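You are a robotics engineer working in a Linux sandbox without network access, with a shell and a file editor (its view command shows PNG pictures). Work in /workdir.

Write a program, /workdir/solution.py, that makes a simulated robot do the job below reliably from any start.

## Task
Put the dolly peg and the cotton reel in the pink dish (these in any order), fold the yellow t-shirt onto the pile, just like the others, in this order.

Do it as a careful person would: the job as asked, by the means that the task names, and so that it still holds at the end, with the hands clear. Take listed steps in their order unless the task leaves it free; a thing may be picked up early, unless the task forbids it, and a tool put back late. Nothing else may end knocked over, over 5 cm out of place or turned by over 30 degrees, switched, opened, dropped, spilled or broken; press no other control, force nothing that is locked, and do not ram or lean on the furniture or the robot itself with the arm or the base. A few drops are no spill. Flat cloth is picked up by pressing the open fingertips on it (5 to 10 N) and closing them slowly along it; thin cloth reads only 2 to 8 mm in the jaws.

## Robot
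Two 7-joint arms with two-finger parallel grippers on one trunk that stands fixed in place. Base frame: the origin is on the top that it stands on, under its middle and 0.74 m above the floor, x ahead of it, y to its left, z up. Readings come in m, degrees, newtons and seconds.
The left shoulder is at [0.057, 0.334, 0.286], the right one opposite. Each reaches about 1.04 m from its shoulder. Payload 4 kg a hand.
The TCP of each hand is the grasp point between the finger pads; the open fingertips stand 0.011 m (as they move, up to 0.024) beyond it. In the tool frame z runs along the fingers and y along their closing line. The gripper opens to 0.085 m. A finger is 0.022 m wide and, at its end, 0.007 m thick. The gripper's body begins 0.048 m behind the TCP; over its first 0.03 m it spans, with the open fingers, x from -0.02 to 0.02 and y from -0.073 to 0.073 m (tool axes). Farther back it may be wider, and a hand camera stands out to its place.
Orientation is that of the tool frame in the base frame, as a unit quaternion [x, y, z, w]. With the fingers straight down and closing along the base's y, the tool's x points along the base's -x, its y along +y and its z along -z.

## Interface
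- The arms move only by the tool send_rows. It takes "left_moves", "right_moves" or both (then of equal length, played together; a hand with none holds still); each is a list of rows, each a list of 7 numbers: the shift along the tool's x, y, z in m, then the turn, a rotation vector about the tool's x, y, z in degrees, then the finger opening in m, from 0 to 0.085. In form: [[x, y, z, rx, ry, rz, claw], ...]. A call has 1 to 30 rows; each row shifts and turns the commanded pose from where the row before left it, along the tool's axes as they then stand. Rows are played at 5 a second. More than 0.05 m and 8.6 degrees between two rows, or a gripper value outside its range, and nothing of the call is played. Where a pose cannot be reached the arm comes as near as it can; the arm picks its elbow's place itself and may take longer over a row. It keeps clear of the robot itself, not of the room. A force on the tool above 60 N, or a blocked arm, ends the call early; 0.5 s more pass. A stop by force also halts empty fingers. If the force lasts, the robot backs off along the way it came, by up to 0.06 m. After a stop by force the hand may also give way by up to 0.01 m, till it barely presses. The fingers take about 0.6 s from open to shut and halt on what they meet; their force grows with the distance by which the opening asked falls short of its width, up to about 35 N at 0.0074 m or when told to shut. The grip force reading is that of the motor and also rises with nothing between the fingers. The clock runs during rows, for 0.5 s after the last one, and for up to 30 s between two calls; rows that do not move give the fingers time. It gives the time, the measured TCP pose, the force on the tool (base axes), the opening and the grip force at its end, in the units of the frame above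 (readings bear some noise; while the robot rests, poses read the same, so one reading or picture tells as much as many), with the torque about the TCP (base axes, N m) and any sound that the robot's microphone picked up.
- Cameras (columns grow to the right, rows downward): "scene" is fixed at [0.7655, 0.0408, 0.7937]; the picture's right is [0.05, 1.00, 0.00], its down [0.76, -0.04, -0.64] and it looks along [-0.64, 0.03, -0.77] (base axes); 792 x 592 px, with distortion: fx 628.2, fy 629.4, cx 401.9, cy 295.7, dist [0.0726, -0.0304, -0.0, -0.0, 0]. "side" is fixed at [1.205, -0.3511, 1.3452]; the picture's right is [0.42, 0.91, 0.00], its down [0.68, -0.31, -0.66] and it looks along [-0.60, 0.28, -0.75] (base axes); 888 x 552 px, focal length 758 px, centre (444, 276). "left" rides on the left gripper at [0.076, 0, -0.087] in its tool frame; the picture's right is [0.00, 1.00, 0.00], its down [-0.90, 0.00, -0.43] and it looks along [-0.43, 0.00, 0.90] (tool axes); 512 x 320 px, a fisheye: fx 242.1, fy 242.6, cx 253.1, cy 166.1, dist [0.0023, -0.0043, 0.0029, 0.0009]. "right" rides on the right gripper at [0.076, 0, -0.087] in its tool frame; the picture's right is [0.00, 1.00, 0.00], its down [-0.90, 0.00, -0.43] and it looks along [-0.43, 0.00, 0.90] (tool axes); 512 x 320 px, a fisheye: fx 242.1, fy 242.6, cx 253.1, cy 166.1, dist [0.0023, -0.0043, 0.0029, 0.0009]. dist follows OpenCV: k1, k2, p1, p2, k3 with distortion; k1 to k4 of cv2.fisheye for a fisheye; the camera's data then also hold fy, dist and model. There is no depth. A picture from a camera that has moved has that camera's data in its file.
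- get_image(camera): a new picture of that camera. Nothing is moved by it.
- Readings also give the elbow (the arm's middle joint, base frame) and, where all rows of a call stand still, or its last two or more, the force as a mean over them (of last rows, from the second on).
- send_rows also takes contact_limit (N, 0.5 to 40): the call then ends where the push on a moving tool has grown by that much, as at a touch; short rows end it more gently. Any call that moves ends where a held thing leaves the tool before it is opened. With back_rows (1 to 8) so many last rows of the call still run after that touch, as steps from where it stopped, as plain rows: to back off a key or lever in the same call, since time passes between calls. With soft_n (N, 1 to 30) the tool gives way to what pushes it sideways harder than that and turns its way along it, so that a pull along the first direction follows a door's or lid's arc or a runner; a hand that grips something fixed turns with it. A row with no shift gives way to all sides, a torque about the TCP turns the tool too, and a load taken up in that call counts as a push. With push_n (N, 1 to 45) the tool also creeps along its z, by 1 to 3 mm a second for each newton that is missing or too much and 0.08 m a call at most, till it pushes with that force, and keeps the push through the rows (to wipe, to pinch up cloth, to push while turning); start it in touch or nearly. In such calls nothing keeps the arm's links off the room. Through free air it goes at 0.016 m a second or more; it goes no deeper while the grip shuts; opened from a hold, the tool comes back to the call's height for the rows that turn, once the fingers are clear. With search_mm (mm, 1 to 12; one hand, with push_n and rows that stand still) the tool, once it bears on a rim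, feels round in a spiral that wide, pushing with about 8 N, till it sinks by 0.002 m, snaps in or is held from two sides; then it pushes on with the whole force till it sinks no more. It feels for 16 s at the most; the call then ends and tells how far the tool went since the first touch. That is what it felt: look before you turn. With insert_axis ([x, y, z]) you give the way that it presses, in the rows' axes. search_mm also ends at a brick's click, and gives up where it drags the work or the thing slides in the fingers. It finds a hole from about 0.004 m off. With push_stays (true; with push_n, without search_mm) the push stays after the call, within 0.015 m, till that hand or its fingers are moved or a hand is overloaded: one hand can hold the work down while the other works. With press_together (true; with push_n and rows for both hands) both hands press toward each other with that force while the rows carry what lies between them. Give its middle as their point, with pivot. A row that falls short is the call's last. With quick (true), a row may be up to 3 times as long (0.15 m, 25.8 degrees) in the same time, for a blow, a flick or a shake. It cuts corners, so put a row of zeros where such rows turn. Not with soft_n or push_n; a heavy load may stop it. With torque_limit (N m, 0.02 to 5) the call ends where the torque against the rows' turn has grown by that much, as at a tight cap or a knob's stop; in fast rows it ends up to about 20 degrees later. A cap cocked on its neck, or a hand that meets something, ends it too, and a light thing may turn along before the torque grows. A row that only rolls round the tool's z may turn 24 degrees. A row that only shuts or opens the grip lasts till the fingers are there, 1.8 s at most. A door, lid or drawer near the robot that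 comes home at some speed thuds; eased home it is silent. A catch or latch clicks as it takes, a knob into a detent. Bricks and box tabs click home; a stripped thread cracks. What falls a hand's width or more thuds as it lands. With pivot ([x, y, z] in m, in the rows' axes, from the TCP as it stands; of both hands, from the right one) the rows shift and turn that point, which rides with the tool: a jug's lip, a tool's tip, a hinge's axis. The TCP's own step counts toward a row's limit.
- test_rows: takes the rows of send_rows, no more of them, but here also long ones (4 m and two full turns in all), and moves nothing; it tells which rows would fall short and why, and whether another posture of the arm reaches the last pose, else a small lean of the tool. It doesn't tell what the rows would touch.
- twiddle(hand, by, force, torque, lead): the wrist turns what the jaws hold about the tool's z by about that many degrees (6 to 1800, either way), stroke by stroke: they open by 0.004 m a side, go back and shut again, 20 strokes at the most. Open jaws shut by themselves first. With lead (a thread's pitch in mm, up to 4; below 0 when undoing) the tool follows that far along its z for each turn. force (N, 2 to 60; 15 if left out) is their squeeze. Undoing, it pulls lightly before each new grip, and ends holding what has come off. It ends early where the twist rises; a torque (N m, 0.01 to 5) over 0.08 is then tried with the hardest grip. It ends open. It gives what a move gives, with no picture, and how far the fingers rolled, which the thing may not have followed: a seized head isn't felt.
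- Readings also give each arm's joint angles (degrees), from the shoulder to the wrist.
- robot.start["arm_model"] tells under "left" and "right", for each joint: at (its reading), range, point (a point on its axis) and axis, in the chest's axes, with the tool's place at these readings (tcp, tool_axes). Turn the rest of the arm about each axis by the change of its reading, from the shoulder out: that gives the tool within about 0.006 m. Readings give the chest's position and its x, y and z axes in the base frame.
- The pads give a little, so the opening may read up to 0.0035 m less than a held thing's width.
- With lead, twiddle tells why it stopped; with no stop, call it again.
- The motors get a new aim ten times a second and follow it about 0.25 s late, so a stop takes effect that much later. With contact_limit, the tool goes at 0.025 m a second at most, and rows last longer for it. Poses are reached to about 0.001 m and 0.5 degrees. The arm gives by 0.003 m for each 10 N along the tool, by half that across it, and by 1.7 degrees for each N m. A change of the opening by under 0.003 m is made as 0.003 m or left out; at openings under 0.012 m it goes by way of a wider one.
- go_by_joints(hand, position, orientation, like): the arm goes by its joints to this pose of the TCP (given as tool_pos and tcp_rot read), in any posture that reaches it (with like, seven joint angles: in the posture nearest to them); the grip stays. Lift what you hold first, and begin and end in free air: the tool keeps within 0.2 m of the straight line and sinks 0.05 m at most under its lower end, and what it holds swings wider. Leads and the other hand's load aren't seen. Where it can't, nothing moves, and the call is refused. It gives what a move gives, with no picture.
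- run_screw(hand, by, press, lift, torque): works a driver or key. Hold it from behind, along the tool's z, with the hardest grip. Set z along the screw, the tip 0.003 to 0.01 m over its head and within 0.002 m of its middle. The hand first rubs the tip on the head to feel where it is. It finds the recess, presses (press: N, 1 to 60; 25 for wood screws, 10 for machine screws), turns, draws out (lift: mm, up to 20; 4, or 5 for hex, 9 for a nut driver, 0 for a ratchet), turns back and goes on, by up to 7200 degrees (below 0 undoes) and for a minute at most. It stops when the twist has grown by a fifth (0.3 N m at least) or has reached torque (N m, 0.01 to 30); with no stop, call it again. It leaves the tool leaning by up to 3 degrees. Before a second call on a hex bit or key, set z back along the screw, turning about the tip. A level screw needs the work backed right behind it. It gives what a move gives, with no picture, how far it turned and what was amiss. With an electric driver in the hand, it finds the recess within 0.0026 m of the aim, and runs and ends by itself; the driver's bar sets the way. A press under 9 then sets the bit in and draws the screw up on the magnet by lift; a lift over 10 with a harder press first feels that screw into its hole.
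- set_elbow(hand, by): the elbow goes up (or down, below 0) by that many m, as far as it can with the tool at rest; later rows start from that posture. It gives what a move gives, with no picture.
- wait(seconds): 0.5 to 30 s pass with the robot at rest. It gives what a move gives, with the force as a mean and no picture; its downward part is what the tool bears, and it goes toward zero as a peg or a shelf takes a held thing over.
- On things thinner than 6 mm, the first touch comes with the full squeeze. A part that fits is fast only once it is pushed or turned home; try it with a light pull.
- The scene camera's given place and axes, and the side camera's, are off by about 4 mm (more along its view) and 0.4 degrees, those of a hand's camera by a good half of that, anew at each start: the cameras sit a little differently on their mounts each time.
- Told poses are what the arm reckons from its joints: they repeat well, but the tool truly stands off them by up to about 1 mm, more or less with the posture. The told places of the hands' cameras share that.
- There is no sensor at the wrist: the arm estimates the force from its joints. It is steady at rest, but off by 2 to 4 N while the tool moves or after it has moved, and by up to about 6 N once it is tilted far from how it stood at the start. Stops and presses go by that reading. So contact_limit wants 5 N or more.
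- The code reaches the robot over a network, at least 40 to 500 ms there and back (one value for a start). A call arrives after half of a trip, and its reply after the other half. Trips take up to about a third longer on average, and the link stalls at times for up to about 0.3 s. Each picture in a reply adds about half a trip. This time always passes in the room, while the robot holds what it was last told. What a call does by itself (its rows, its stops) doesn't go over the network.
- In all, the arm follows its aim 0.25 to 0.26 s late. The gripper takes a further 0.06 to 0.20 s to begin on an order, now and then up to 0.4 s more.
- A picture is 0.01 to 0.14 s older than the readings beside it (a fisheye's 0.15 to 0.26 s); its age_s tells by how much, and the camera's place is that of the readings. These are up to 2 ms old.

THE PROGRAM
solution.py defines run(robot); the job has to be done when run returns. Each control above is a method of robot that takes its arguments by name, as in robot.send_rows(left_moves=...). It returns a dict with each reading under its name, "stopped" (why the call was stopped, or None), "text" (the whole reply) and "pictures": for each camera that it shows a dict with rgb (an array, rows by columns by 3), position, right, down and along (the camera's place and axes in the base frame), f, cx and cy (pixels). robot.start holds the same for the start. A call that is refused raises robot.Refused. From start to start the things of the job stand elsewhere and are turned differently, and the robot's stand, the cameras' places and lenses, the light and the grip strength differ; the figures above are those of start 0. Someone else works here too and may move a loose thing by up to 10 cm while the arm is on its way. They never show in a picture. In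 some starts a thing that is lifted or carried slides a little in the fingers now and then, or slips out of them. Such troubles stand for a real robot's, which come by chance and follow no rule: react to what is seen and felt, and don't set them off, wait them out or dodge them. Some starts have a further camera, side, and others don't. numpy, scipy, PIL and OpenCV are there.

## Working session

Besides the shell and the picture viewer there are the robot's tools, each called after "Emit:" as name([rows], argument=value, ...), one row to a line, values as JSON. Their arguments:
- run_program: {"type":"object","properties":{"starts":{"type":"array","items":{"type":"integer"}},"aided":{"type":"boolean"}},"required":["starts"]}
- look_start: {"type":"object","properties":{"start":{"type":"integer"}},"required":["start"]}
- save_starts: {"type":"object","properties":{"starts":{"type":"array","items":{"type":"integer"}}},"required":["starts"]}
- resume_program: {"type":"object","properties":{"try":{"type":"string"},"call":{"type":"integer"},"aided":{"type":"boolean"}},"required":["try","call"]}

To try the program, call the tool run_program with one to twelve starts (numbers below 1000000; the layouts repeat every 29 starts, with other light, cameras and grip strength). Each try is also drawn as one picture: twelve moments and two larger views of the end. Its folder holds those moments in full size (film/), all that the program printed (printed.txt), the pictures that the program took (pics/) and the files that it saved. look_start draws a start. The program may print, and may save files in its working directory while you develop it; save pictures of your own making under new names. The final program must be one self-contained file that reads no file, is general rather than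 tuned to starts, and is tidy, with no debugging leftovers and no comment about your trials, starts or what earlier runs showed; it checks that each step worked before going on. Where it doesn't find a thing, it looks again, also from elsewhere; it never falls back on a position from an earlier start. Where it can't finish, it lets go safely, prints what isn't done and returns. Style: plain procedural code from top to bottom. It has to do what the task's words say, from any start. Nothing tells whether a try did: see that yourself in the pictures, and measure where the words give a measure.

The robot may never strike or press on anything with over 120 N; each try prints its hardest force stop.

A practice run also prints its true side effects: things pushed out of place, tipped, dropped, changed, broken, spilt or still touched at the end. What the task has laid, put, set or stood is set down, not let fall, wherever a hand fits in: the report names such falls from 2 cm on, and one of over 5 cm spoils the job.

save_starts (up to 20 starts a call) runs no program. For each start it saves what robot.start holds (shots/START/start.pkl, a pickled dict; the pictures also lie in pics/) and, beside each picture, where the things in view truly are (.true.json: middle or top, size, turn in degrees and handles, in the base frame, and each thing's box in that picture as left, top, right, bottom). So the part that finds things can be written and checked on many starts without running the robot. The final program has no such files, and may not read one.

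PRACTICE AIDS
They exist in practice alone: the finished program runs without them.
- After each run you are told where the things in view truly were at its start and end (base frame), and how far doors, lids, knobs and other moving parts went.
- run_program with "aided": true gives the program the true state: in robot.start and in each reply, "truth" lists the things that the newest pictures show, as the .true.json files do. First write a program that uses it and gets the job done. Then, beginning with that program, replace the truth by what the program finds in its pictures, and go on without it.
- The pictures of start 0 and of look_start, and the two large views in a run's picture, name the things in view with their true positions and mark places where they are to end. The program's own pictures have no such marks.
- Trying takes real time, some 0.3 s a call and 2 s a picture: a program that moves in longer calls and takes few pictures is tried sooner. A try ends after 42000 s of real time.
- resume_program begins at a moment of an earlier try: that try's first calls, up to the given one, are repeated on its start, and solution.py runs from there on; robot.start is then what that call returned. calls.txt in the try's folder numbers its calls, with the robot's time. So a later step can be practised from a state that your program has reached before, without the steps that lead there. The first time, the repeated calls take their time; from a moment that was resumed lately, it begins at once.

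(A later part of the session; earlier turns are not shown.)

View /workdir/tmp/o.png

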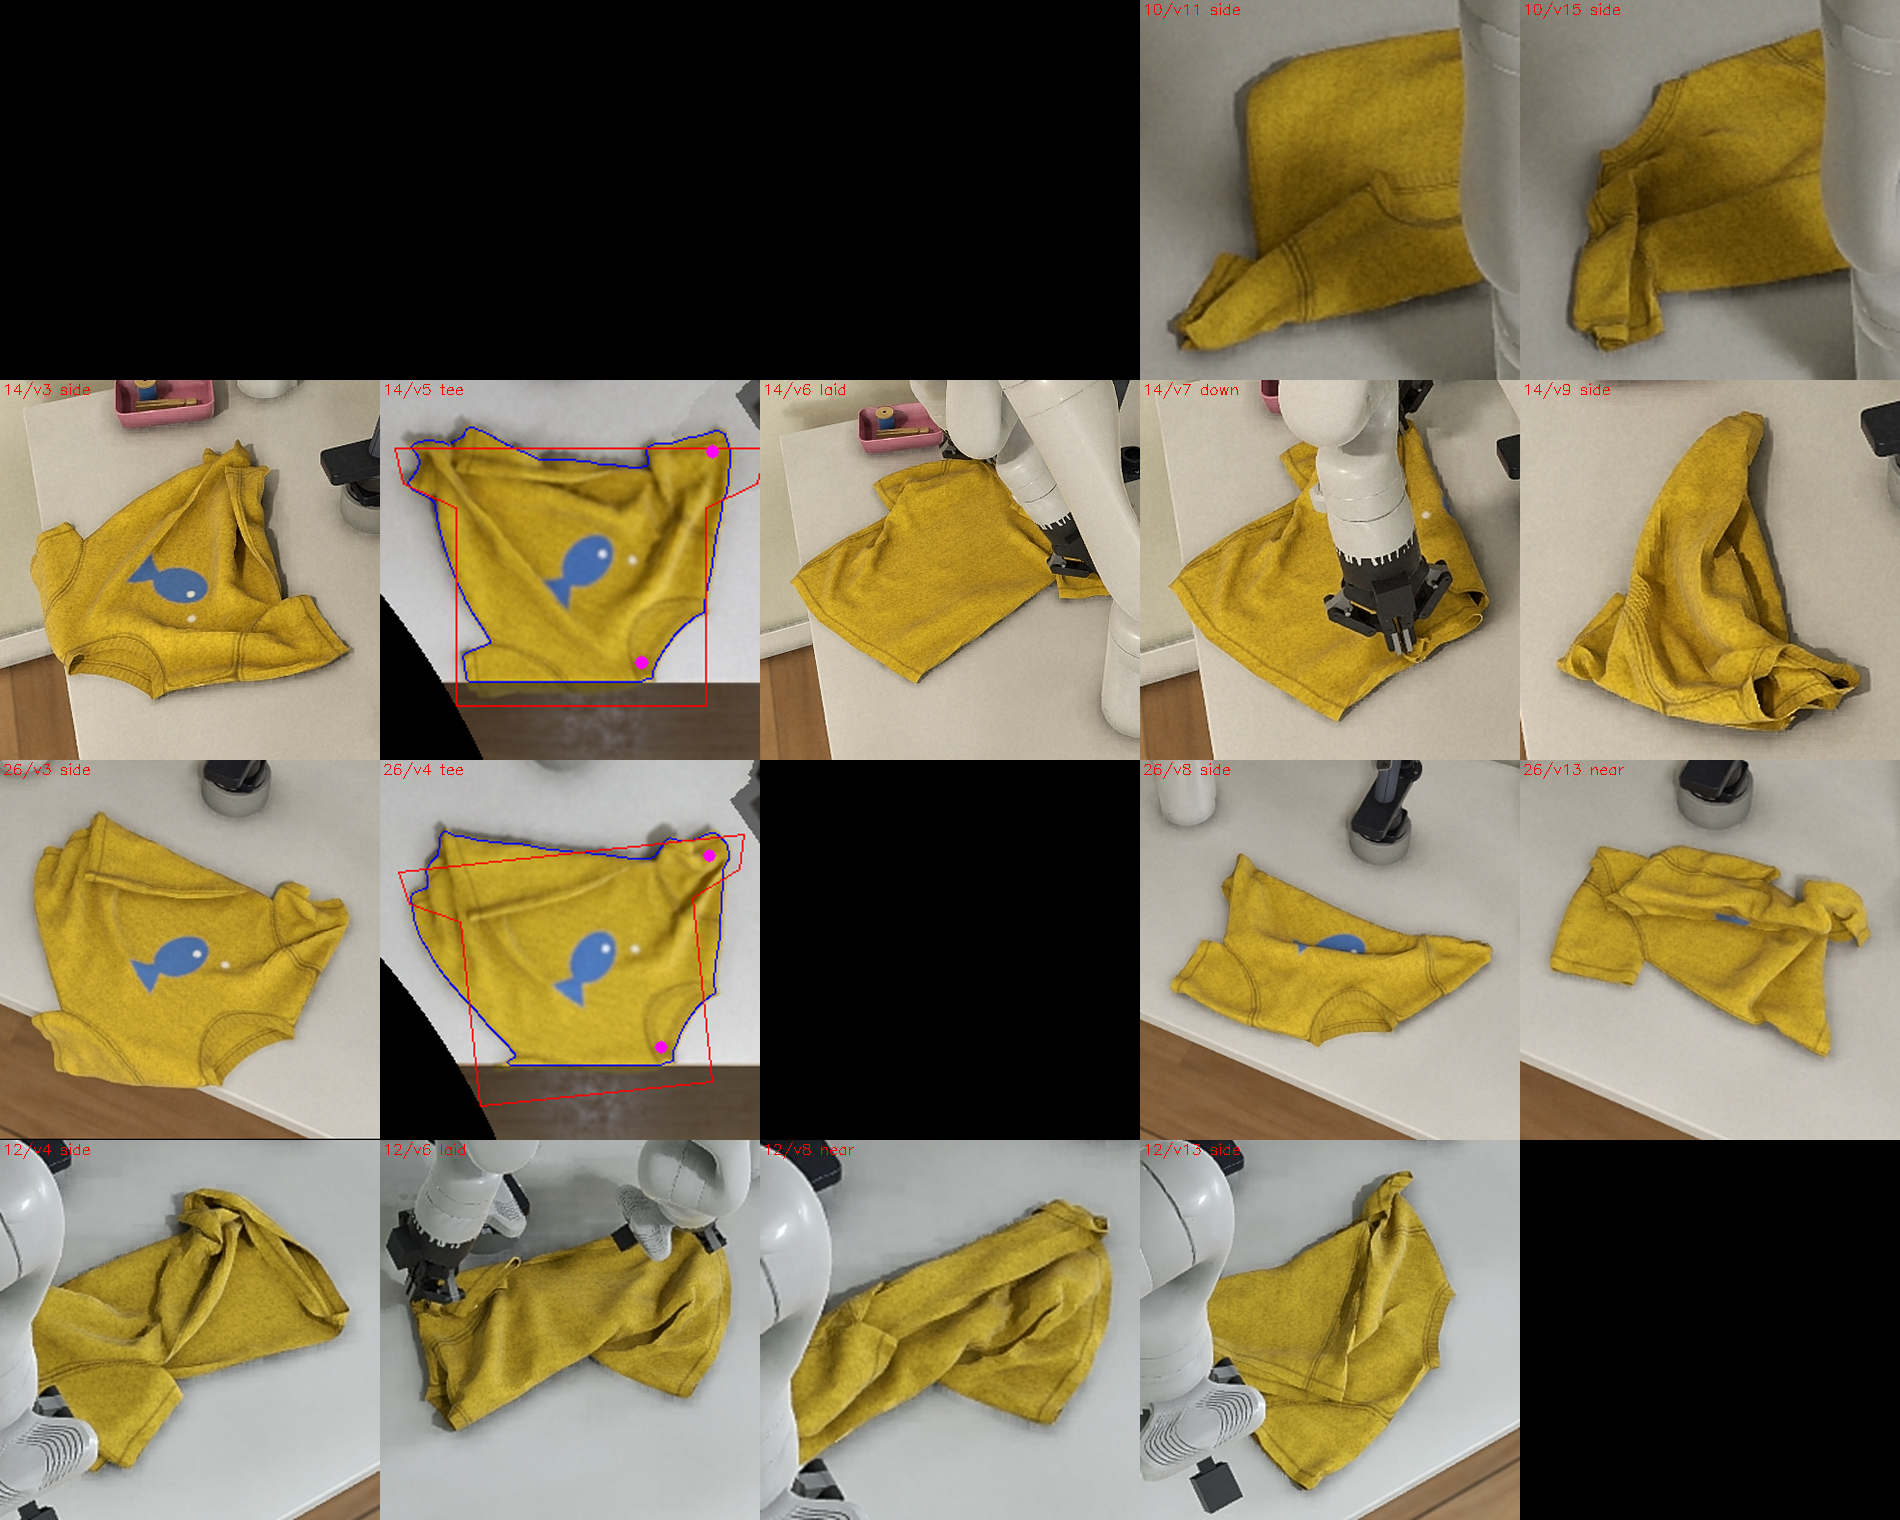

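```bash
cd /workdir; cat sol/4_cloth.py
```

```text
# ---------------------------------------------------------------- handling cloth

PINCH = 0.04  # opening with which the fingertips are pressed on the cloth
TIME_ALLOWED = 750  # no new attempt at spreading the shirt begins after so many seconds


def settle(choices, extras):
    """For each hand the least strained of its poses, given the other's; and their cost."""
    poses = {hand: easiest(hand, choices[hand], raised(rest_pose(OTHER[hand]), 9), extras)[0] for hand in choices}
    costs = {}
    for hand in [*choices] * 2:
        poses[hand], costs[hand] = easiest(hand, choices[hand], poses[OTHER[hand]], extras)
    return poses, sum(costs.values())


def plan_pair(spots, heading, routes, orders, skews=(0,), splay=0, tilt=(0, 0)):
    """Cost and poses for both hands to pinch two spots, and their ways from there.

    A route lists places, each with the hand's turn by then. The two pinches are turned apart by
    the splay and each may be askew by one of the skews (degrees), which the hand undoes as it
    rises. A tilt makes one fingertip bear first.
    """
    skew, pitch = (grid.ravel() for grid in np.meshgrid(np.radians(skews), PITCHES))
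    starts = []
    for hands in orders:
        for flips in ((0, 0), (0, 1), (1, 0), (1, 1)):
            choices, square = {}, {}
            for hand, spot, flip, apart in zip(hands, spots, flips, np.radians([-splay, splay])):
                outward = bearing(spot[:2] - SHOULDER[hand][:2])
                roll = wrap(heading - outward, np.pi)
                square[hand] = outward + roll - flip * np.pi * np.sign(roll)
                headings = square[hand] + apart + skew
                ahead, closing = unit(headings).T, unit(headings + np.pi / 2).T
                lean = pitch[:, None] * ahead + np.linalg.norm(tilt) * np.sign(closing @ tilt)[:, None] * closing
                choices[hand] = np.c_[np.tile(spot, (len(skew), 1)), headings, lean]
            takes, cost = settle(choices, 0.8 * skew ** 2)
            ways = {hand: np.array(route) for hand, route in zip(hands, routes)}
            for hand, way in ways.items():
                risen = np.minimum(np.maximum.accumulate(way[:, 2]) / 0.2, 1)
                way[:, 3] += takes[hand][3] + risen * (square[hand] - takes[hand][3])
            starts.append((cost + 0.02 * sum((takes[hand][3] - now[hand][3]) ** 2 for hand in hands), takes, ways))
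    best = (np.inf,)
    for cost, takes, ways in sorted(starts, key=lambda entry: entry[0]):
        if cost < best[0]:
            tracks = plan({hand: [(target, None) for target in way] for hand, way in ways.items()}, takes)
            cost += max(sum(strain(hand, tracks[hand][k, :6], tracks[OTHER[hand]][k, :6])[0] for hand in HANDS)
                        for k in range(len(tracks["left"])))
            cost += 0.3 * sum((tracks[hand][-1, 4:6] ** 2).sum() for hand in HANDS)
            best = min(best, (cost, takes, ways), key=lambda entry: entry[0])
    log('pair %.2f' % best[0], *[f'{h} {best[1][h]} -> {best[2][h][-1]}' for h in best[1]])
    return best


def out_of_way(hand, points):
    """A pose for a free hand, near its rest pose but well to the side of some points."""
    poses = np.array([rest_pose(hand) + [x, SIDE[hand] * y, 0, SIDE[hand] * y, 0, 0]
                      for x in (-0.04, 0, 0.08) for y in np.arange(0, 0.5, 0.04)])
    gaps = poses[:, None, :2] - np.array(points)
    gaps = np.hypot(0.5 * gaps[..., 0], np.maximum(SIDE[hand] * gaps[..., 1], 0)).min(axis=1)
    wish = 20 * np.maximum(0.38 - gaps, 0) ** 2 + 0.3 * np.linalg.norm(poses - rest_pose(hand), axis=1)
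    return easiest(hand, poses, raised(rest_pose(OTHER[hand]), 9), wish)[0]


def backed(pose, height):
    """A pose drawn back along its fingers to a height."""
    axis = rotation(pose).apply([0, 0, 1])[0]
    return np.r_[pose[:3] + axis * (height - pose[2]) / axis[2], pose[3:]]


def holding(hands):
    return all(now["grip"][hand] == 0 and width_in(hand) > 0.001 for hand in hands)


def pinch(robot, poses, opening=PINCH):
    """Press the open fingertips on the cloth and shut them, farther in after a miss; true if all have some."""
    for _ in range(3):
        move(robot, {hand: [(at_height(now[hand], max(now[hand][2], 0.04)), None), (raised(pose, 0.085), opening),
                            (raised(pose, 0.011 * np.linalg.norm(pose[4:])), opening)] for hand, pose in poses.items()})
        steps, force = pinch_pattern(opening)
        set_grip(robot, {hand: opening * np.array(steps) for hand in poses}, push_n=force)
        poses = {hand: pose + [*(0.012 * unit(bearing(now["cloth"] - pose[:2]))), 0, 0, 0, 0]
                 for hand, pose in poses.items() if width_in(hand) < 0.0015}
        if not poses:
            return True
    return False


def let_go(robot, hands, sweep=(0, 0)):
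    """Open the fingers where they are, brush them along by a sweep and draw them back."""
    set_grip(robot, {hand: [0.03] for hand in hands})
    swept = {hand: now[hand] + [*sweep, 0, 0, 0, 0] for hand in hands}
    clear = {hand: backed(pose, pose[2] + 0.04) for hand, pose in swept.items()}
    move(robot, {hand: [(swept[hand], None), (clear[hand], None), (raised(clear[hand], 0.07), None)] for hand in hands})


def carry(robot, ways, pace=0.045):
    """Take held cloth along ways of bare targets; true if it is still held at their ends."""
    held = [hand for hand in ways if holding([hand])]
    move(robot, {hand: [(target, None) for target in way] for hand, way in ways.items()}, pace)
    return not now["reply"]["stopped"] and holding(held)


def lay_down(robot, ways, pace, sweep, tilt=0.0):
    """Carry cloth to the ends of the ways and let go, tilting and brushing the pinched edge onward."""
    onward = unit(bearing(sum(way[-1] - way[-2] for way in ways.values())))
    if not carry(robot, ways, pace):
        return False
    if tilt:
        tilts = np.arange(-0.8, 1, 0.1)
        choices = {hand: now[hand] - np.outer(tilts + now[hand][4:] @ onward, np.r_[0, 0, 0, 0, onward]) for hand in HANDS}
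        poses, _ = settle(choices, 2 * (tilts - tilt) ** 2 - 0.6 * tilts ** 2)
        log('tilt', [(now[h][4:] @ -onward, poses[h][4:] @ -onward) for h in HANDS])
        move(robot, {hand: [(pose, None)] for hand, pose in poses.items()})
    show(robot, 'down')
    let_go(robot, HANDS, sweep * onward)
    return True


def put_down(robot):
    """After a mishap, trail whatever is still held onto the table and let go of it."""
    held = [hand for hand in HANDS if holding([hand])]
    x, y = now["work"]
    if any(now[hand][2] > 0.1 for hand in held):
        ys = {hand: np.clip(now[hand][1], y - 0.2, y + 0.2) for hand in held}
        carry(robot, {hand: [at_height(now[hand][:3], 0.56), [x + 0.17, ys[hand], 0.56], [x + 0.17, ys[hand], 0.42],
                             [x - 0.09, ys[hand], 0.03]] for hand in held})
    low = [hand for hand in HANDS if hand in held or now[hand][2] < 0.1]
    if low:
        let_go(robot, low)


# ---------------------------------------------------------------- seeing the shirt

# Half the flat shirt, across from its middle and down from its shoulders.
HALF = np.array([(0, 0.018), (0.05, 0), (0.146, 0.022), (0.255, 0.076), (0.215, 0.166), (0.15, 0.14), (0.15, 0.42)])
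FOLD = 0.087  # the side folds lie this far from the middle
ONE_SIDE_FOLDED = np.r_[[(-0.05, 0)], HALF, [(0.1, 0.42), (-FOLD, 0.42), (-FOLD, 0.008)]]
HUNG_BY_SLEEVES = np.array([(0.23, 0), (0.22, 0.045), (0.155, 0.075), (0.155, 0.32)])


def cloth_in(pictures, centre, height=0.005):
    """The view from above around a centre, pieced from pictures, and the shirt's mask in it."""
    view = from_above(pictures[0], centre, 0.44, height, 0.002)
    for picture in pictures[1:]:
        more, missing = from_above(picture, centre, 0.44, height, 0.002), ~view["seen"]
        for key in ("rgb", "hsv", "known", "seen"):
            view[key][missing] = more[key][missing]
    parts = blobs(view, grown(view, grown(view, coloured(view, "yellow"), -0.004), 0.004), 0.004)
    mask = np.zeros(view["known"].shape, np.uint8)
    for part in parts:
        printed = coloured(view, "blue") & (cv2.fillConvexPoly(0 * mask, cv2.convexHull(rim_of(part)), 1) > 0)
        part |= grown(view, grown(view, part | printed, 0.004), -0.004) & grown(view, printed, 0.008)
        cv2.drawContours(mask, [rim_of(part)], 0, 1, -1)
    if parts:
        now["cloth"] = view["xy"][parts[0]].mean(axis=0)
    return view, mask > 0


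def rim_of(mask):
    return max(cv2.findContours(mask.astype(np.uint8), cv2.RETR_EXTERNAL, cv2.CHAIN_APPROX_NONE)[0], key=len)


def look_over(robot, centre, height, level=0.005):
    """The view from above and the shirt's mask, from as many places as it takes to show all of it."""
    pictures, aim = [], np.array(centre)
    for _ in range(3):
        hand = nearest_hand(aim)
        aside = out_of_way(OTHER[hand], [aim])
        move(robot, {hand: [(look_pose(hand, aim, height, aside)[0], 0.0)], OTHER[hand]: [(aside, 0.0)]})
        unwind(robot)
        pictures.append(take_picture(robot, hand))
        view, mask = cloth_in(pictures, centre, level)
        cut = grown(view, mask, 0.008) & ~view["seen"]
        if cut.sum() < 15:
            break
        aim = (aim + view["xy"][cut].mean(axis=0)) / 2
    return view, mask


def corner_of(view, mask, direction, inset):
    """A spot just inside the mask's farthest point in a direction, and the corner's direction."""
    points = view["xy"][mask]
    tip = points[np.argmax(points @ direction)]
    outward = bearing(tip - points[np.linalg.norm(points - tip, axis=1) < 0.045].mean(axis=0))
    return tip - inset * unit(outward), outward


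def farthest_corner(view, mask, start):
    points = view["xy"][mask] - start
    return corner_of(view, mask, unit(bearing(points[np.argmax(np.linalg.norm(points, axis=1))])), 0.019)


def notch_of(view, mask):
    """A spot just inside the deepest notch of a heap, where its layers part."""
    outline = rim_of(mask)
    hull = cv2.convexHull(outline)
    column, row = max(outline[:, 0], key=lambda point: cv2.pointPolygonTest(hull, point.astype(float), True))
    outward = bearing(view["xy"][row, column] - view["xy"][mask].mean(axis=0))
    return view["xy"][row, column] - V["notch"] * unit(outward), outward


def side_spots(view, mask, frame, far, corners):
    """The spots to pinch the sleeve and the hem corner that are expected at two places, or None."""
    spots = []
    for corner, direction, reach, inset in zip(corners, ((0.94, -0.34), (0.6, 0.8)), (0.09, 0.15), (0.026, 0.022)):
        close = mask & (np.linalg.norm(view["xy"] - place(frame, corner * far), axis=-1) < reach)
        close &= view["xy"][..., 0] < now["table"][1][0] - 0.006
        if not close.any():
            return None
        spots.append(corner_of(view, close, place((0, frame[1]), direction * far), inset)[0])
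    return np.array(spots) if np.linalg.norm(spots[0] - spots[1]) > 0.21 else None


def find_side(view, mask, near):
    """How well the shirt's far side lies spread out, its frame and the spots to pinch its sleeve and hem; or None.

    The collar is looked for on the left if near is 1, and on the right if it is -1.
    """
    coarse = {key: value if key == "cell" else value[::2, ::2] for key, value in view.items()}
    coarse["cell"] *= 2
    far = np.array([-near, 1])
    outline = np.insert(ONE_SIDE_FOLDED, 7, (0.15, 0.3), axis=0) * far
    frame, _ = match(coarse, mask[::2, ::2], outline, np.radians(np.arange(-78, 79, 6) - near * 90), 8)
    frame, fit = match(view, mask, outline, frame[1] + np.radians(np.arange(-4, 4.1, 1)), 8)
    armpit = painted(view, place(frame, np.array([(0.16, 0.155), (0.21, 0.178), (0.16, 0.3)]) * far))
    covered = (armpit & mask).sum() / max(armpit.sum(), 1)
    spots = side_spots(view, mask, frame, far, HALF[[3, 6]])
    if spots is not None: show(robot0(), 'side %d %.2f %.2f %.3f' % (near, fit, covered, np.linalg.norm(spots[0] - spots[1])), view, mask, place(frame, ONE_SIDE_FOLDED * far), spots, cam=near == 1)
    return None if spots is None or fit < (0.535 if covered < 0.25 else 0.6) else (fit, near, frame, spots)


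def find_hung_by_sleeves(view, mask, near):
    """The frame of a shirt that was laid down by both sleeves, and the spots to pinch one side (None if it was not)."""
    outline = np.r_[HUNG_BY_SLEEVES, HUNG_BY_SLEEVES[::-1] * [-1, 1]]
    frame, fit = match(view, mask, outline, np.radians(np.arange(-15, 16, 3)))
    spots = side_spots(view, mask, frame, np.array([-near, 1]), HUNG_BY_SLEEVES[[0, 3]])
    if fit > 0.75: show(robot0(), 'tee %.2f' % fit, view, mask, place(frame, outline), spots, cam=False)
    return frame, spots if fit > V["tee"] else None


def by_shoulder(view, mask, frame, tip):
    """A spot on the upper edge of a sleeve, a little way in from the spot at its tip."""
    points = view["xy"][grown(view, mask, -0.014)]
    ring = points[np.abs(np.linalg.norm(points - tip, axis=1) - 0.037) < 0.003]
    return ring[np.argmin(local(frame, ring)[:, 1])] if len(ring) else tip


def find_laid(view, mask, near):
    """The frame of a shirt, as told by its folded side, and the length of that side."""
    far, points = np.array([-near, 1]), view["xy"][mask]
    frame = (points.mean(axis=0), -near * np.pi / 2)
    for _ in range(2):
        across, along = (local(frame, points) * far).T
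        ends = np.percentile(along[across <= np.percentile(across, 25)], [0.5, 99.5])
        marks = np.linspace(ends[0] + 0.04, ends[1] - 0.04, 16)
        edge = np.polyfit(marks, [across[np.abs(along - mark) < 0.004].min(initial=1) for mark in marks], 1)
        collar, hem = place(frame, np.c_[np.polyval(edge, ends) + FOLD, ends] * far)
        frame = (collar, bearing(hem - collar))
    return frame, ends[1] - ends[0]


def print_shows(view, mask, frame, size):
    """Whether some of the print on the shirt's chest shows within a rectangle."""
    red, _, blue = np.moveaxis(view["rgb"], -1, 0)
    log('print', (mask & view["known"] & (blue > 0.7 * red) & (gap_to(frame, size, view["xy"]) < 0)).sum())
    return (mask & view["known"] & (blue > 0.7 * red) & (gap_to(frame, size, view["xy"]) < 0)).sum() > 8


# ---------------------------------------------------------------- spreading the shirt

def choose_work_place():
    """Keep where the shirt's middle will lie, and the hands for its collar end and its hem."""
    low, high = now["table"]
    side = np.sign(now["pile"][0][1] - (low[1] + high[1]) / 2)
    y = side * min(0.02, (side * place(now["pile"], rectangle(PILE_SIZE))[:, 1]).min() - 0.255)
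    if abs(y) > 0.2:
        y = np.sign(y) * max(abs(y), 0.36)  # the near sleeve has to pass the arm's base
    now["work"] = np.array([np.clip(high[0] - 0.258, 0.21 if abs(y) < 0.08 else 0.25, 0.27), y])
    now["hands"] = HANDS if y > -0.2 else HANDS[::-1]


def hang_and_lay(ends):
    """Routes that hang the shirt up in front of the table and draw it inward, to two places."""
    front = now["table"][1][0]
    out = min(front + 0.1, now["room"][1][0] - 0.07)
    low = 0.5 if out < front + 0.05 else 0.3
    routes = []
    for x, y in ends:
        drop = x - ends[:, 0].min()
        routes.append([[front - 0.12, y, 0.56 - drop], [out, y, 0.56 - drop], [out, y, low - drop],
                       [0.4 * out + 0.6 * ends[:, 0].min() + 0.7 * drop, y, 0.2 - 0.7 * drop], [x, y, 0.02]])
    return routes


def trail(robot, spot, outward, height):
    """Hang the shirt from a spot and trail its end on the table; gives its far corner, or None."""
    (first, second), (x, y) = now["hands"], now["work"]
    side = SIDE[first]
    start, end = np.array([[x + 0.08, y - side * 0.22], [x + 0.08, y + side * 0.28]])
    aside = out_of_way(second, [spot, start])
    height += PILE_TOP * (gap_to(now["pile"], PACKET_SIZE, spot) < 0.02)
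    pose, _ = easiest(first, level_poses([*spot, height], outward + np.radians([-30, -15, 0, 15, 30])), aside)
    move(robot, {first: [(at_height(now[first], max(now[first][2], 0.2)), None)], second: [(aside, None)]})
    unwind(robot)
    way = [[*spot, 0.15], [*(0.6 * spot + 0.4 * start), 0.42], [*start, 0.56], [*end, 0.2]]
    if not (pinch(robot, {first: pose}) and carry(robot, {first: way})):
        return None
    view, mask = cloth_in([look_at(robot, second, start + [0, side * 0.19], 0.4)], now["work"], 0.01)
    mask &= side * (end[1] - view["xy"][..., 1]) > 0.05
    if mask.any(): show(robot, 'trail %.3f' % np.linalg.norm(farthest_corner(view, mask, now[first][:2])[0] - now[first][:2]), view, mask, spots=[farthest_corner(view, mask, now[first][:2])[0], now[first][:2]])
    return farthest_corner(view, mask, now[first][:2]) if mask.any() else None


def draw_out(robot, spot, outward, height):
    """Trail the shirt from one far corner after another till it lies long; take both its ends and lay it down."""
    (first, second), (x, y) = now["hands"], now["work"]
    for wanted in (0.3, 0.28, 0.26, 0):
        corner = trail(robot, spot, outward, height)
        if corner is None:
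            return
        (spot, outward), height = corner, 0.01
        if np.linalg.norm(spot - now[first][:2]) > wanted:
            break
        carry(robot, {first: [[x + 0.08, y + SIDE[first] * 0.2, 0.03]]})
        let_go(robot, [first])
    pose, _ = easiest(second, level_poses([*spot, 0.008], outward + np.radians([-20, 0, 20])))
    if pinch(robot, {second: pose}):
        span = min(np.linalg.norm(now[first][:2] - now[second][:2]) + 0.3 * now[first][2] - 0.02, 0.45)
        routes = hang_and_lay(np.array([[max(x - 0.09, 0.15), y + SIDE[hand] * span / 2] for hand in HANDS]))
        carry(robot, {hand: [raised(now[hand][:3], 0.09), *route] for hand, route in zip(HANDS, routes)})


def fold_over(frame, sign, grips):
    """Routes that lay a side of the shirt over its middle, for fingertips at two places on it."""
    return [[[*place(frame, [sign * (FOLD + 0.005), along]), max(0.9 * (across - FOLD), 0.01) + 0.008],
             [*place(frame, [sign * (2 * FOLD - across), along]), 0.018]] for across, along in grips]


def lay_flat(robot, view, mask, frame, spots):
    """Hang the shirt by a sleeve and a hem corner, lay it flat the other way up and fold that side in."""
    near, (x, y) = SIDE[now["hands"][0]], now["work"]
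    grips = np.array([V["sleeve"], V["hem"]])
    if V["shoulder"]: spots, grips[0] = [by_shoulder(view, mask, frame, spots[0]), spots[1]], V["shoulder"]
    goal = (np.array([x, y + near * 0.21]), -near * np.pi / 2)
    turn = wrap(goal[1] - frame[1])
    routes = [[[*spot, 0.1, 0]] + [[*point, turn] for point in lay + fold] for spot, lay, fold in
              zip(spots, hang_and_lay(place(goal, grips * [near, 1])), fold_over(goal, near, grips))]
    _, takes, ways = plan_pair(np.c_[spots, [0.008] * 2], frame[1], routes, [now["hands"]])
    log('grips', grips.ravel(), 'goal', goal, 'spots', np.ravel(spots))
    if pinch(robot, takes) and carry(robot, {hand: way[:4] for hand, way in ways.items()}):
        if carry(robot, {hand: way[4:-2] for hand, way in ways.items()}):
            show(robot, 'laid')
            return lay_down(robot, {hand: way[-2:] for hand, way in ways.items()}, 0.03, V["sweep1"])
    return False


def spread(robot, view, mask):
    """Take the next step that brings a crumpled shirt nearer to lying flat; true if that was to lay it flat."""
    central = abs(now["work"][1]) < 0.15  # there the shirt may lie either way round
    near, middle = SIDE[now["hands"][0]], view["xy"][mask].mean(axis=0)
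    corner, outward = farthest_corner(view, mask, middle)
    if np.linalg.norm(corner - middle) < 0.13:
        draw_out(robot, *notch_of(view, mask), 0.018)
        return False
    sides = [side for side in (find_side(view, mask, way) for way in (1, -1)) if side]
    if sides:
        _, way, frame, spots = max(sides, key=lambda side: side[0])
        if central:
            now["hands"] = HANDS[::way]
        elif way != near:
            corner, outward, spots = spots[0], bearing(spots[0] - middle), None
    else:
        frame, spots = find_hung_by_sleeves(view, mask, near if central else -near)
    if spots is None:
        draw_out(robot, corner, outward, 0.012)
        return False
    return lay_flat(robot, view, mask, frame, spots)


# ---------------------------------------------------------------- folding

def time_left():
    return now["reply"]["time"] < TIME_ALLOWED


def fold_far_side(robot, frame, spots, excess):
    """Draw the shirt outward by its open side and fold that in, abreast of the other fold."""
    far = -SIDE[now["hands"][0]]
    grips = np.array([(V["far"][0] + excess / 2, 0.085), (V["far"][1], 0.404)])
    shift = max(min(now["table"][1][0] - 0.17, 0.33) - place(frame, [0, 0.21])[0], 0.03)
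    goal = (frame[0] + [shift, 0], frame[1])
    routes = [[[*point, 0] for point in ([*spot, 0.018], [*place(goal, grip * [far, 1]), 0.018], *fold)]
              for spot, grip, fold in zip(spots, grips, fold_over(goal, far, grips))]
    _, takes, ways = plan_pair(np.c_[spots, [0.008] * 2], frame[1], routes, [now["hands"]])
    now["shirt"] = (place(goal, [0, 0.21]), goal[1])
    return pinch(robot, takes) and lay_down(robot, ways, 0.035, V["sweep1"])


def fold_sides(robot, view, mask):
    """Spread the shirt face down, as often as it takes, and fold both its sides in."""
    laid, wanted = False, V["whole"]
    while mask.any() and time_left():
        near, spots = SIDE[now["hands"][0]], None
        if laid:
            wanted -= 0.015
            frame, length = find_laid(view, mask, near)
            fit = overlap(view, mask, place(frame, ONE_SIDE_FOLDED * [-near, 1]))
            spots = side_spots(view, mask, frame, np.array([-near, 1]), HALF[[3, 6]]) if fit > 0.66 else None
            show(robot, 'near %.2f %.3f' % (fit, length), view, mask, place(frame, ONE_SIDE_FOLDED * [-near, 1]), spots)
        if spots is None:
            laid = spread(robot, view, mask)
        else:
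            excess = np.linalg.norm(spots[0] - frame[0]) - 0.245
            face_up = print_shows(view, mask, (place(frame, [0, 0.18]), frame[1]), (0.15, 0.16))
            log('LOOK whole %.2f/%.2f up %d L %.3f excess %.3f' % (fit, wanted, face_up, length, excess), (local(frame, spots) * [-near, 1]).ravel(), np.degrees(frame[1]))
            if face_up or fit < wanted or length < 0.39 or abs(excess) > 0.023:
                laid = lay_flat(robot, view, mask, frame, spots)
            elif fold_far_side(robot, frame, spots, excess):
                return True
            else:
                laid = False
        put_down(robot)
        view, mask = look_over(robot, now["work"] + [0.06, 0], 0.52)
    return False


def measure(view, mask, like):
    """Frame at the middle of a folded shirt, turned about like another, its size and how square it is."""
    points = view["xy"][mask]
    angle = like[1] + wrap(box_of(points)[0][1] - like[1], np.pi / 2)
    low, high = np.percentile(local((0, angle), points), [0.5, 99.5], axis=0)
    return (place((0, angle), (low + high) / 2), angle), high - low, len(points) * view["cell"] ** 2 / np.prod(high - low)


def look_at_folded(robot, height, level, lengths):
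    """The points and the size of the partly folded shirt if it is square and of such a length, else None."""
    view, mask = look_over(robot, now["shirt"][0], height, level)
    if not mask.any():
        return None
    now["shirt"], size, fill = measure(view, mask, now["shirt"])
    show(robot, 'folded %.3f %.3f %.2f' % (*size, fill), view, mask, place(now["shirt"], rectangle(size)))
    if fill > 0.8 and 0.15 < size[0] < V["wide"] and lengths[0] < size[1] < lengths[1]:
        return view["xy"][mask], size
    return None


def fold_in_half(robot):
    """Draw the strip within reach of both hands and lay its hem just short of its collar end."""
    for _ in range(3):
        strip = look_at_folded(robot, 0.5, 0.008, (0.37, 0.46))
        if strip is None:
            return False
        box, (width, length) = now["shirt"], strip[1]
        across, along = local(box, strip[0]).T
        sides = np.percentile(across[np.abs(along - length / 2 + 0.03) < 0.015], [1, 99]) + [V["hemin"], -V["hemin"]]
        spots = [(side, along[np.abs(across - side) < 0.012].max() - 0.024) for side in sides]
        aside, pull = abs(place(box, [0, -length / 2])[1]), 0
        while aside - pull > 0.335 or aside - pull > V["aside"] and gap_to(
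                now["pile"], PACKET_SIZE, place(box, [(side, pull + 0.03) for side in (-0.09, 0, 0.09)])).min() > 0.015:
            pull += 0.01
        middle = np.percentile(across[along < 0.06 - length / 2], [1, 99]).mean()
        routes = []
        for sign, spot in zip((-1, 1), spots):
            start = np.add(spot, [0, pull])
            goal = np.array([middle + sign * V["hemspan"], pull - length / 2 + V["short"]])
            route = [(*spot, 0.075), (*start, 0.075)] if pull else [(*(spot - np.array([0, 0.01])), 0.025)]
            route += [(*(start + share * (goal - start)), height)
                      for share, height in ((0.25, 0.12), (0.5, 0.155), (0.75, 0.115), (1, 0.024))]
            routes.append([[*place(box, step[:2]), step[2], 0] for step in route])
        _, takes, ways = plan_pair(np.c_[place(box, spots), [0.01] * 2], box[1] + np.pi / 2, routes,
                                   [HANDS, HANDS[::-1]], (-30, -15, 0, 15, 30))
        if pinch(robot, takes) and lay_down(robot, ways, 0.035, V["sweep2"]):
            now["shirt"] = (place(box, [0, pull - length / 4]), box[1])
            return True
        put_down(robot)
    return False


def routes_to_pile(box, length, grip, hands_apart):
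    """Routes that lift the folded shirt by its collar end and draw it onto the pile, collar up."""
    pile, hang = now["pile"], length - grip - V["open"] / 2
    turn, top = wrap(pile[1] + np.pi - box[1]), PILE_TOP + hang + 0.07
    steps = [(place(box, [0, grip - length / 2 + along]), height, 0) for along, height in ((0.03, 0.05), (0.075, 0.085))]
    begin, first, last = place(box, [0, length / 2 - 0.02]), PACKET_SIZE[1] / 2 + 0.03, length / 2 - hang + V["back"]
    steps += [(begin + share * (place(pile, [0, first]) - begin), top, turn * min(1.5 * share, 1))
              for share in np.linspace(0, 1, 7)]
    steps += [(place(pile, [0, first + share * (last - first)]), PILE_TOP + V["endz"] + rise * (hang - 0.025), turn)
              for share, rise in ((0, 1), (0.37, 0.85), (0.68, 0.55), (0.9, 0.17), (1, 0))]
    return [[[*place((point, box[1] + by), [sign * hands_apart / 2, 0]), height, by] for point, height, by in steps]
            for sign in (-1, 1)]


def put_on_pile(robot):
    """Pinch both halves at the corners of the collar end and lay the shirt on the pile."""
    for grip, inset, splay, tilt in V["grips"]:
        packet = look_at_folded(robot, 0.42, 0.015, (0.175, 0.26))
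        if packet is None:
            return False
        box, (width, length) = now["shirt"], packet[1]
        across, along = local(box, packet[0]).T
        sides = np.percentile(across[along < 0.05 - length / 2], [1, 99]) + [inset, -inset]
        spots = np.array([(side, along[np.abs(across - side) < 0.01].min() + grip) for side in sides])
        log('spots', spots.ravel(), width, length)
        routes = routes_to_pile((place(box, [sides.mean(), 0]), box[1]), length, spots[:, 1].mean() + length / 2,
                                sides[1] - sides[0])
        _, takes, ways = plan_pair(np.c_[place(box, spots), [0.012] * 2], box[1] + np.pi / 2, routes,
                                   [HANDS, HANDS[::-1]], range(-30, 31, 10), splay, tilt * unit(box[1]))
        if pinch(robot, takes, V["open"]) and carry(robot, {hand: way[:2] for hand, way in ways.items()}, 0.03):
            view, mask = cloth_in([take_picture(robot, hand) for hand in HANDS], box[0])
            bare = ((place(box, [0, 0.025 - length / 2]), box[1]), (width, 0.04))
            under = view["known"] & (gap_to(*bare, view["xy"]) < 0)
            show(robot, 'lifted %d %d' % ((mask & under).sum(), under.sum()), view, mask, place(bare[0], rectangle(bare[1])))
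            if (mask & under).sum() <= V["left"] * under.sum():
                if not carry(robot, {hand: way[2:-5] for hand, way in ways.items()}, 0.035): return False
                show(robot, 'over')
                cross = unit(now["pile"][1] + np.pi / 2)
                shift = np.r_[0.01 * sum(now[hand][4:] @ cross for hand in HANDS) * cross, 0, 0]
                log('shift', shift)
                return lay_down(robot, {hand: way[-5:] + shift for hand, way in ways.items()}, 0.025, V["sweep3"], V["tilt"])
            lay_down(robot, {hand: [way[0][:3], at_height(takes[hand], 0.024)[:3]] for hand, way in ways.items()}, 0.03, 0.02)
        put_down(robot)
    return False


def lies_neatly(robot):
    """Whether the shirt lies on the pile with its edges on the pile's."""
    view, mask = look_over(robot, now["pile"][0], 0.42, PILE_TOP + 0.012)
    if not mask.any():
        return False
    box, size, fill = measure(view, mask, now["pile"])
    low, high = np.percentile(local(now["pile"], view["xy"][mask]), [0.3, 99.7], axis=0)
    off = np.array([-low, high]) - np.array(PACKET_SIZE) / 2
    show(robot, 'end %.3f %.3f %.2f' % (*size, fill), view, mask, place(now['pile'], rectangle(PACKET_SIZE)))
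    log('END', off.ravel(), np.degrees(box[1] - now['pile'][1]))
    off = max(np.abs(off).max(), np.abs(size - PACKET_SIZE).max())
    return print_shows(view, mask, box, size - 0.03) and fill > 0.85 and off < V["off"]
```

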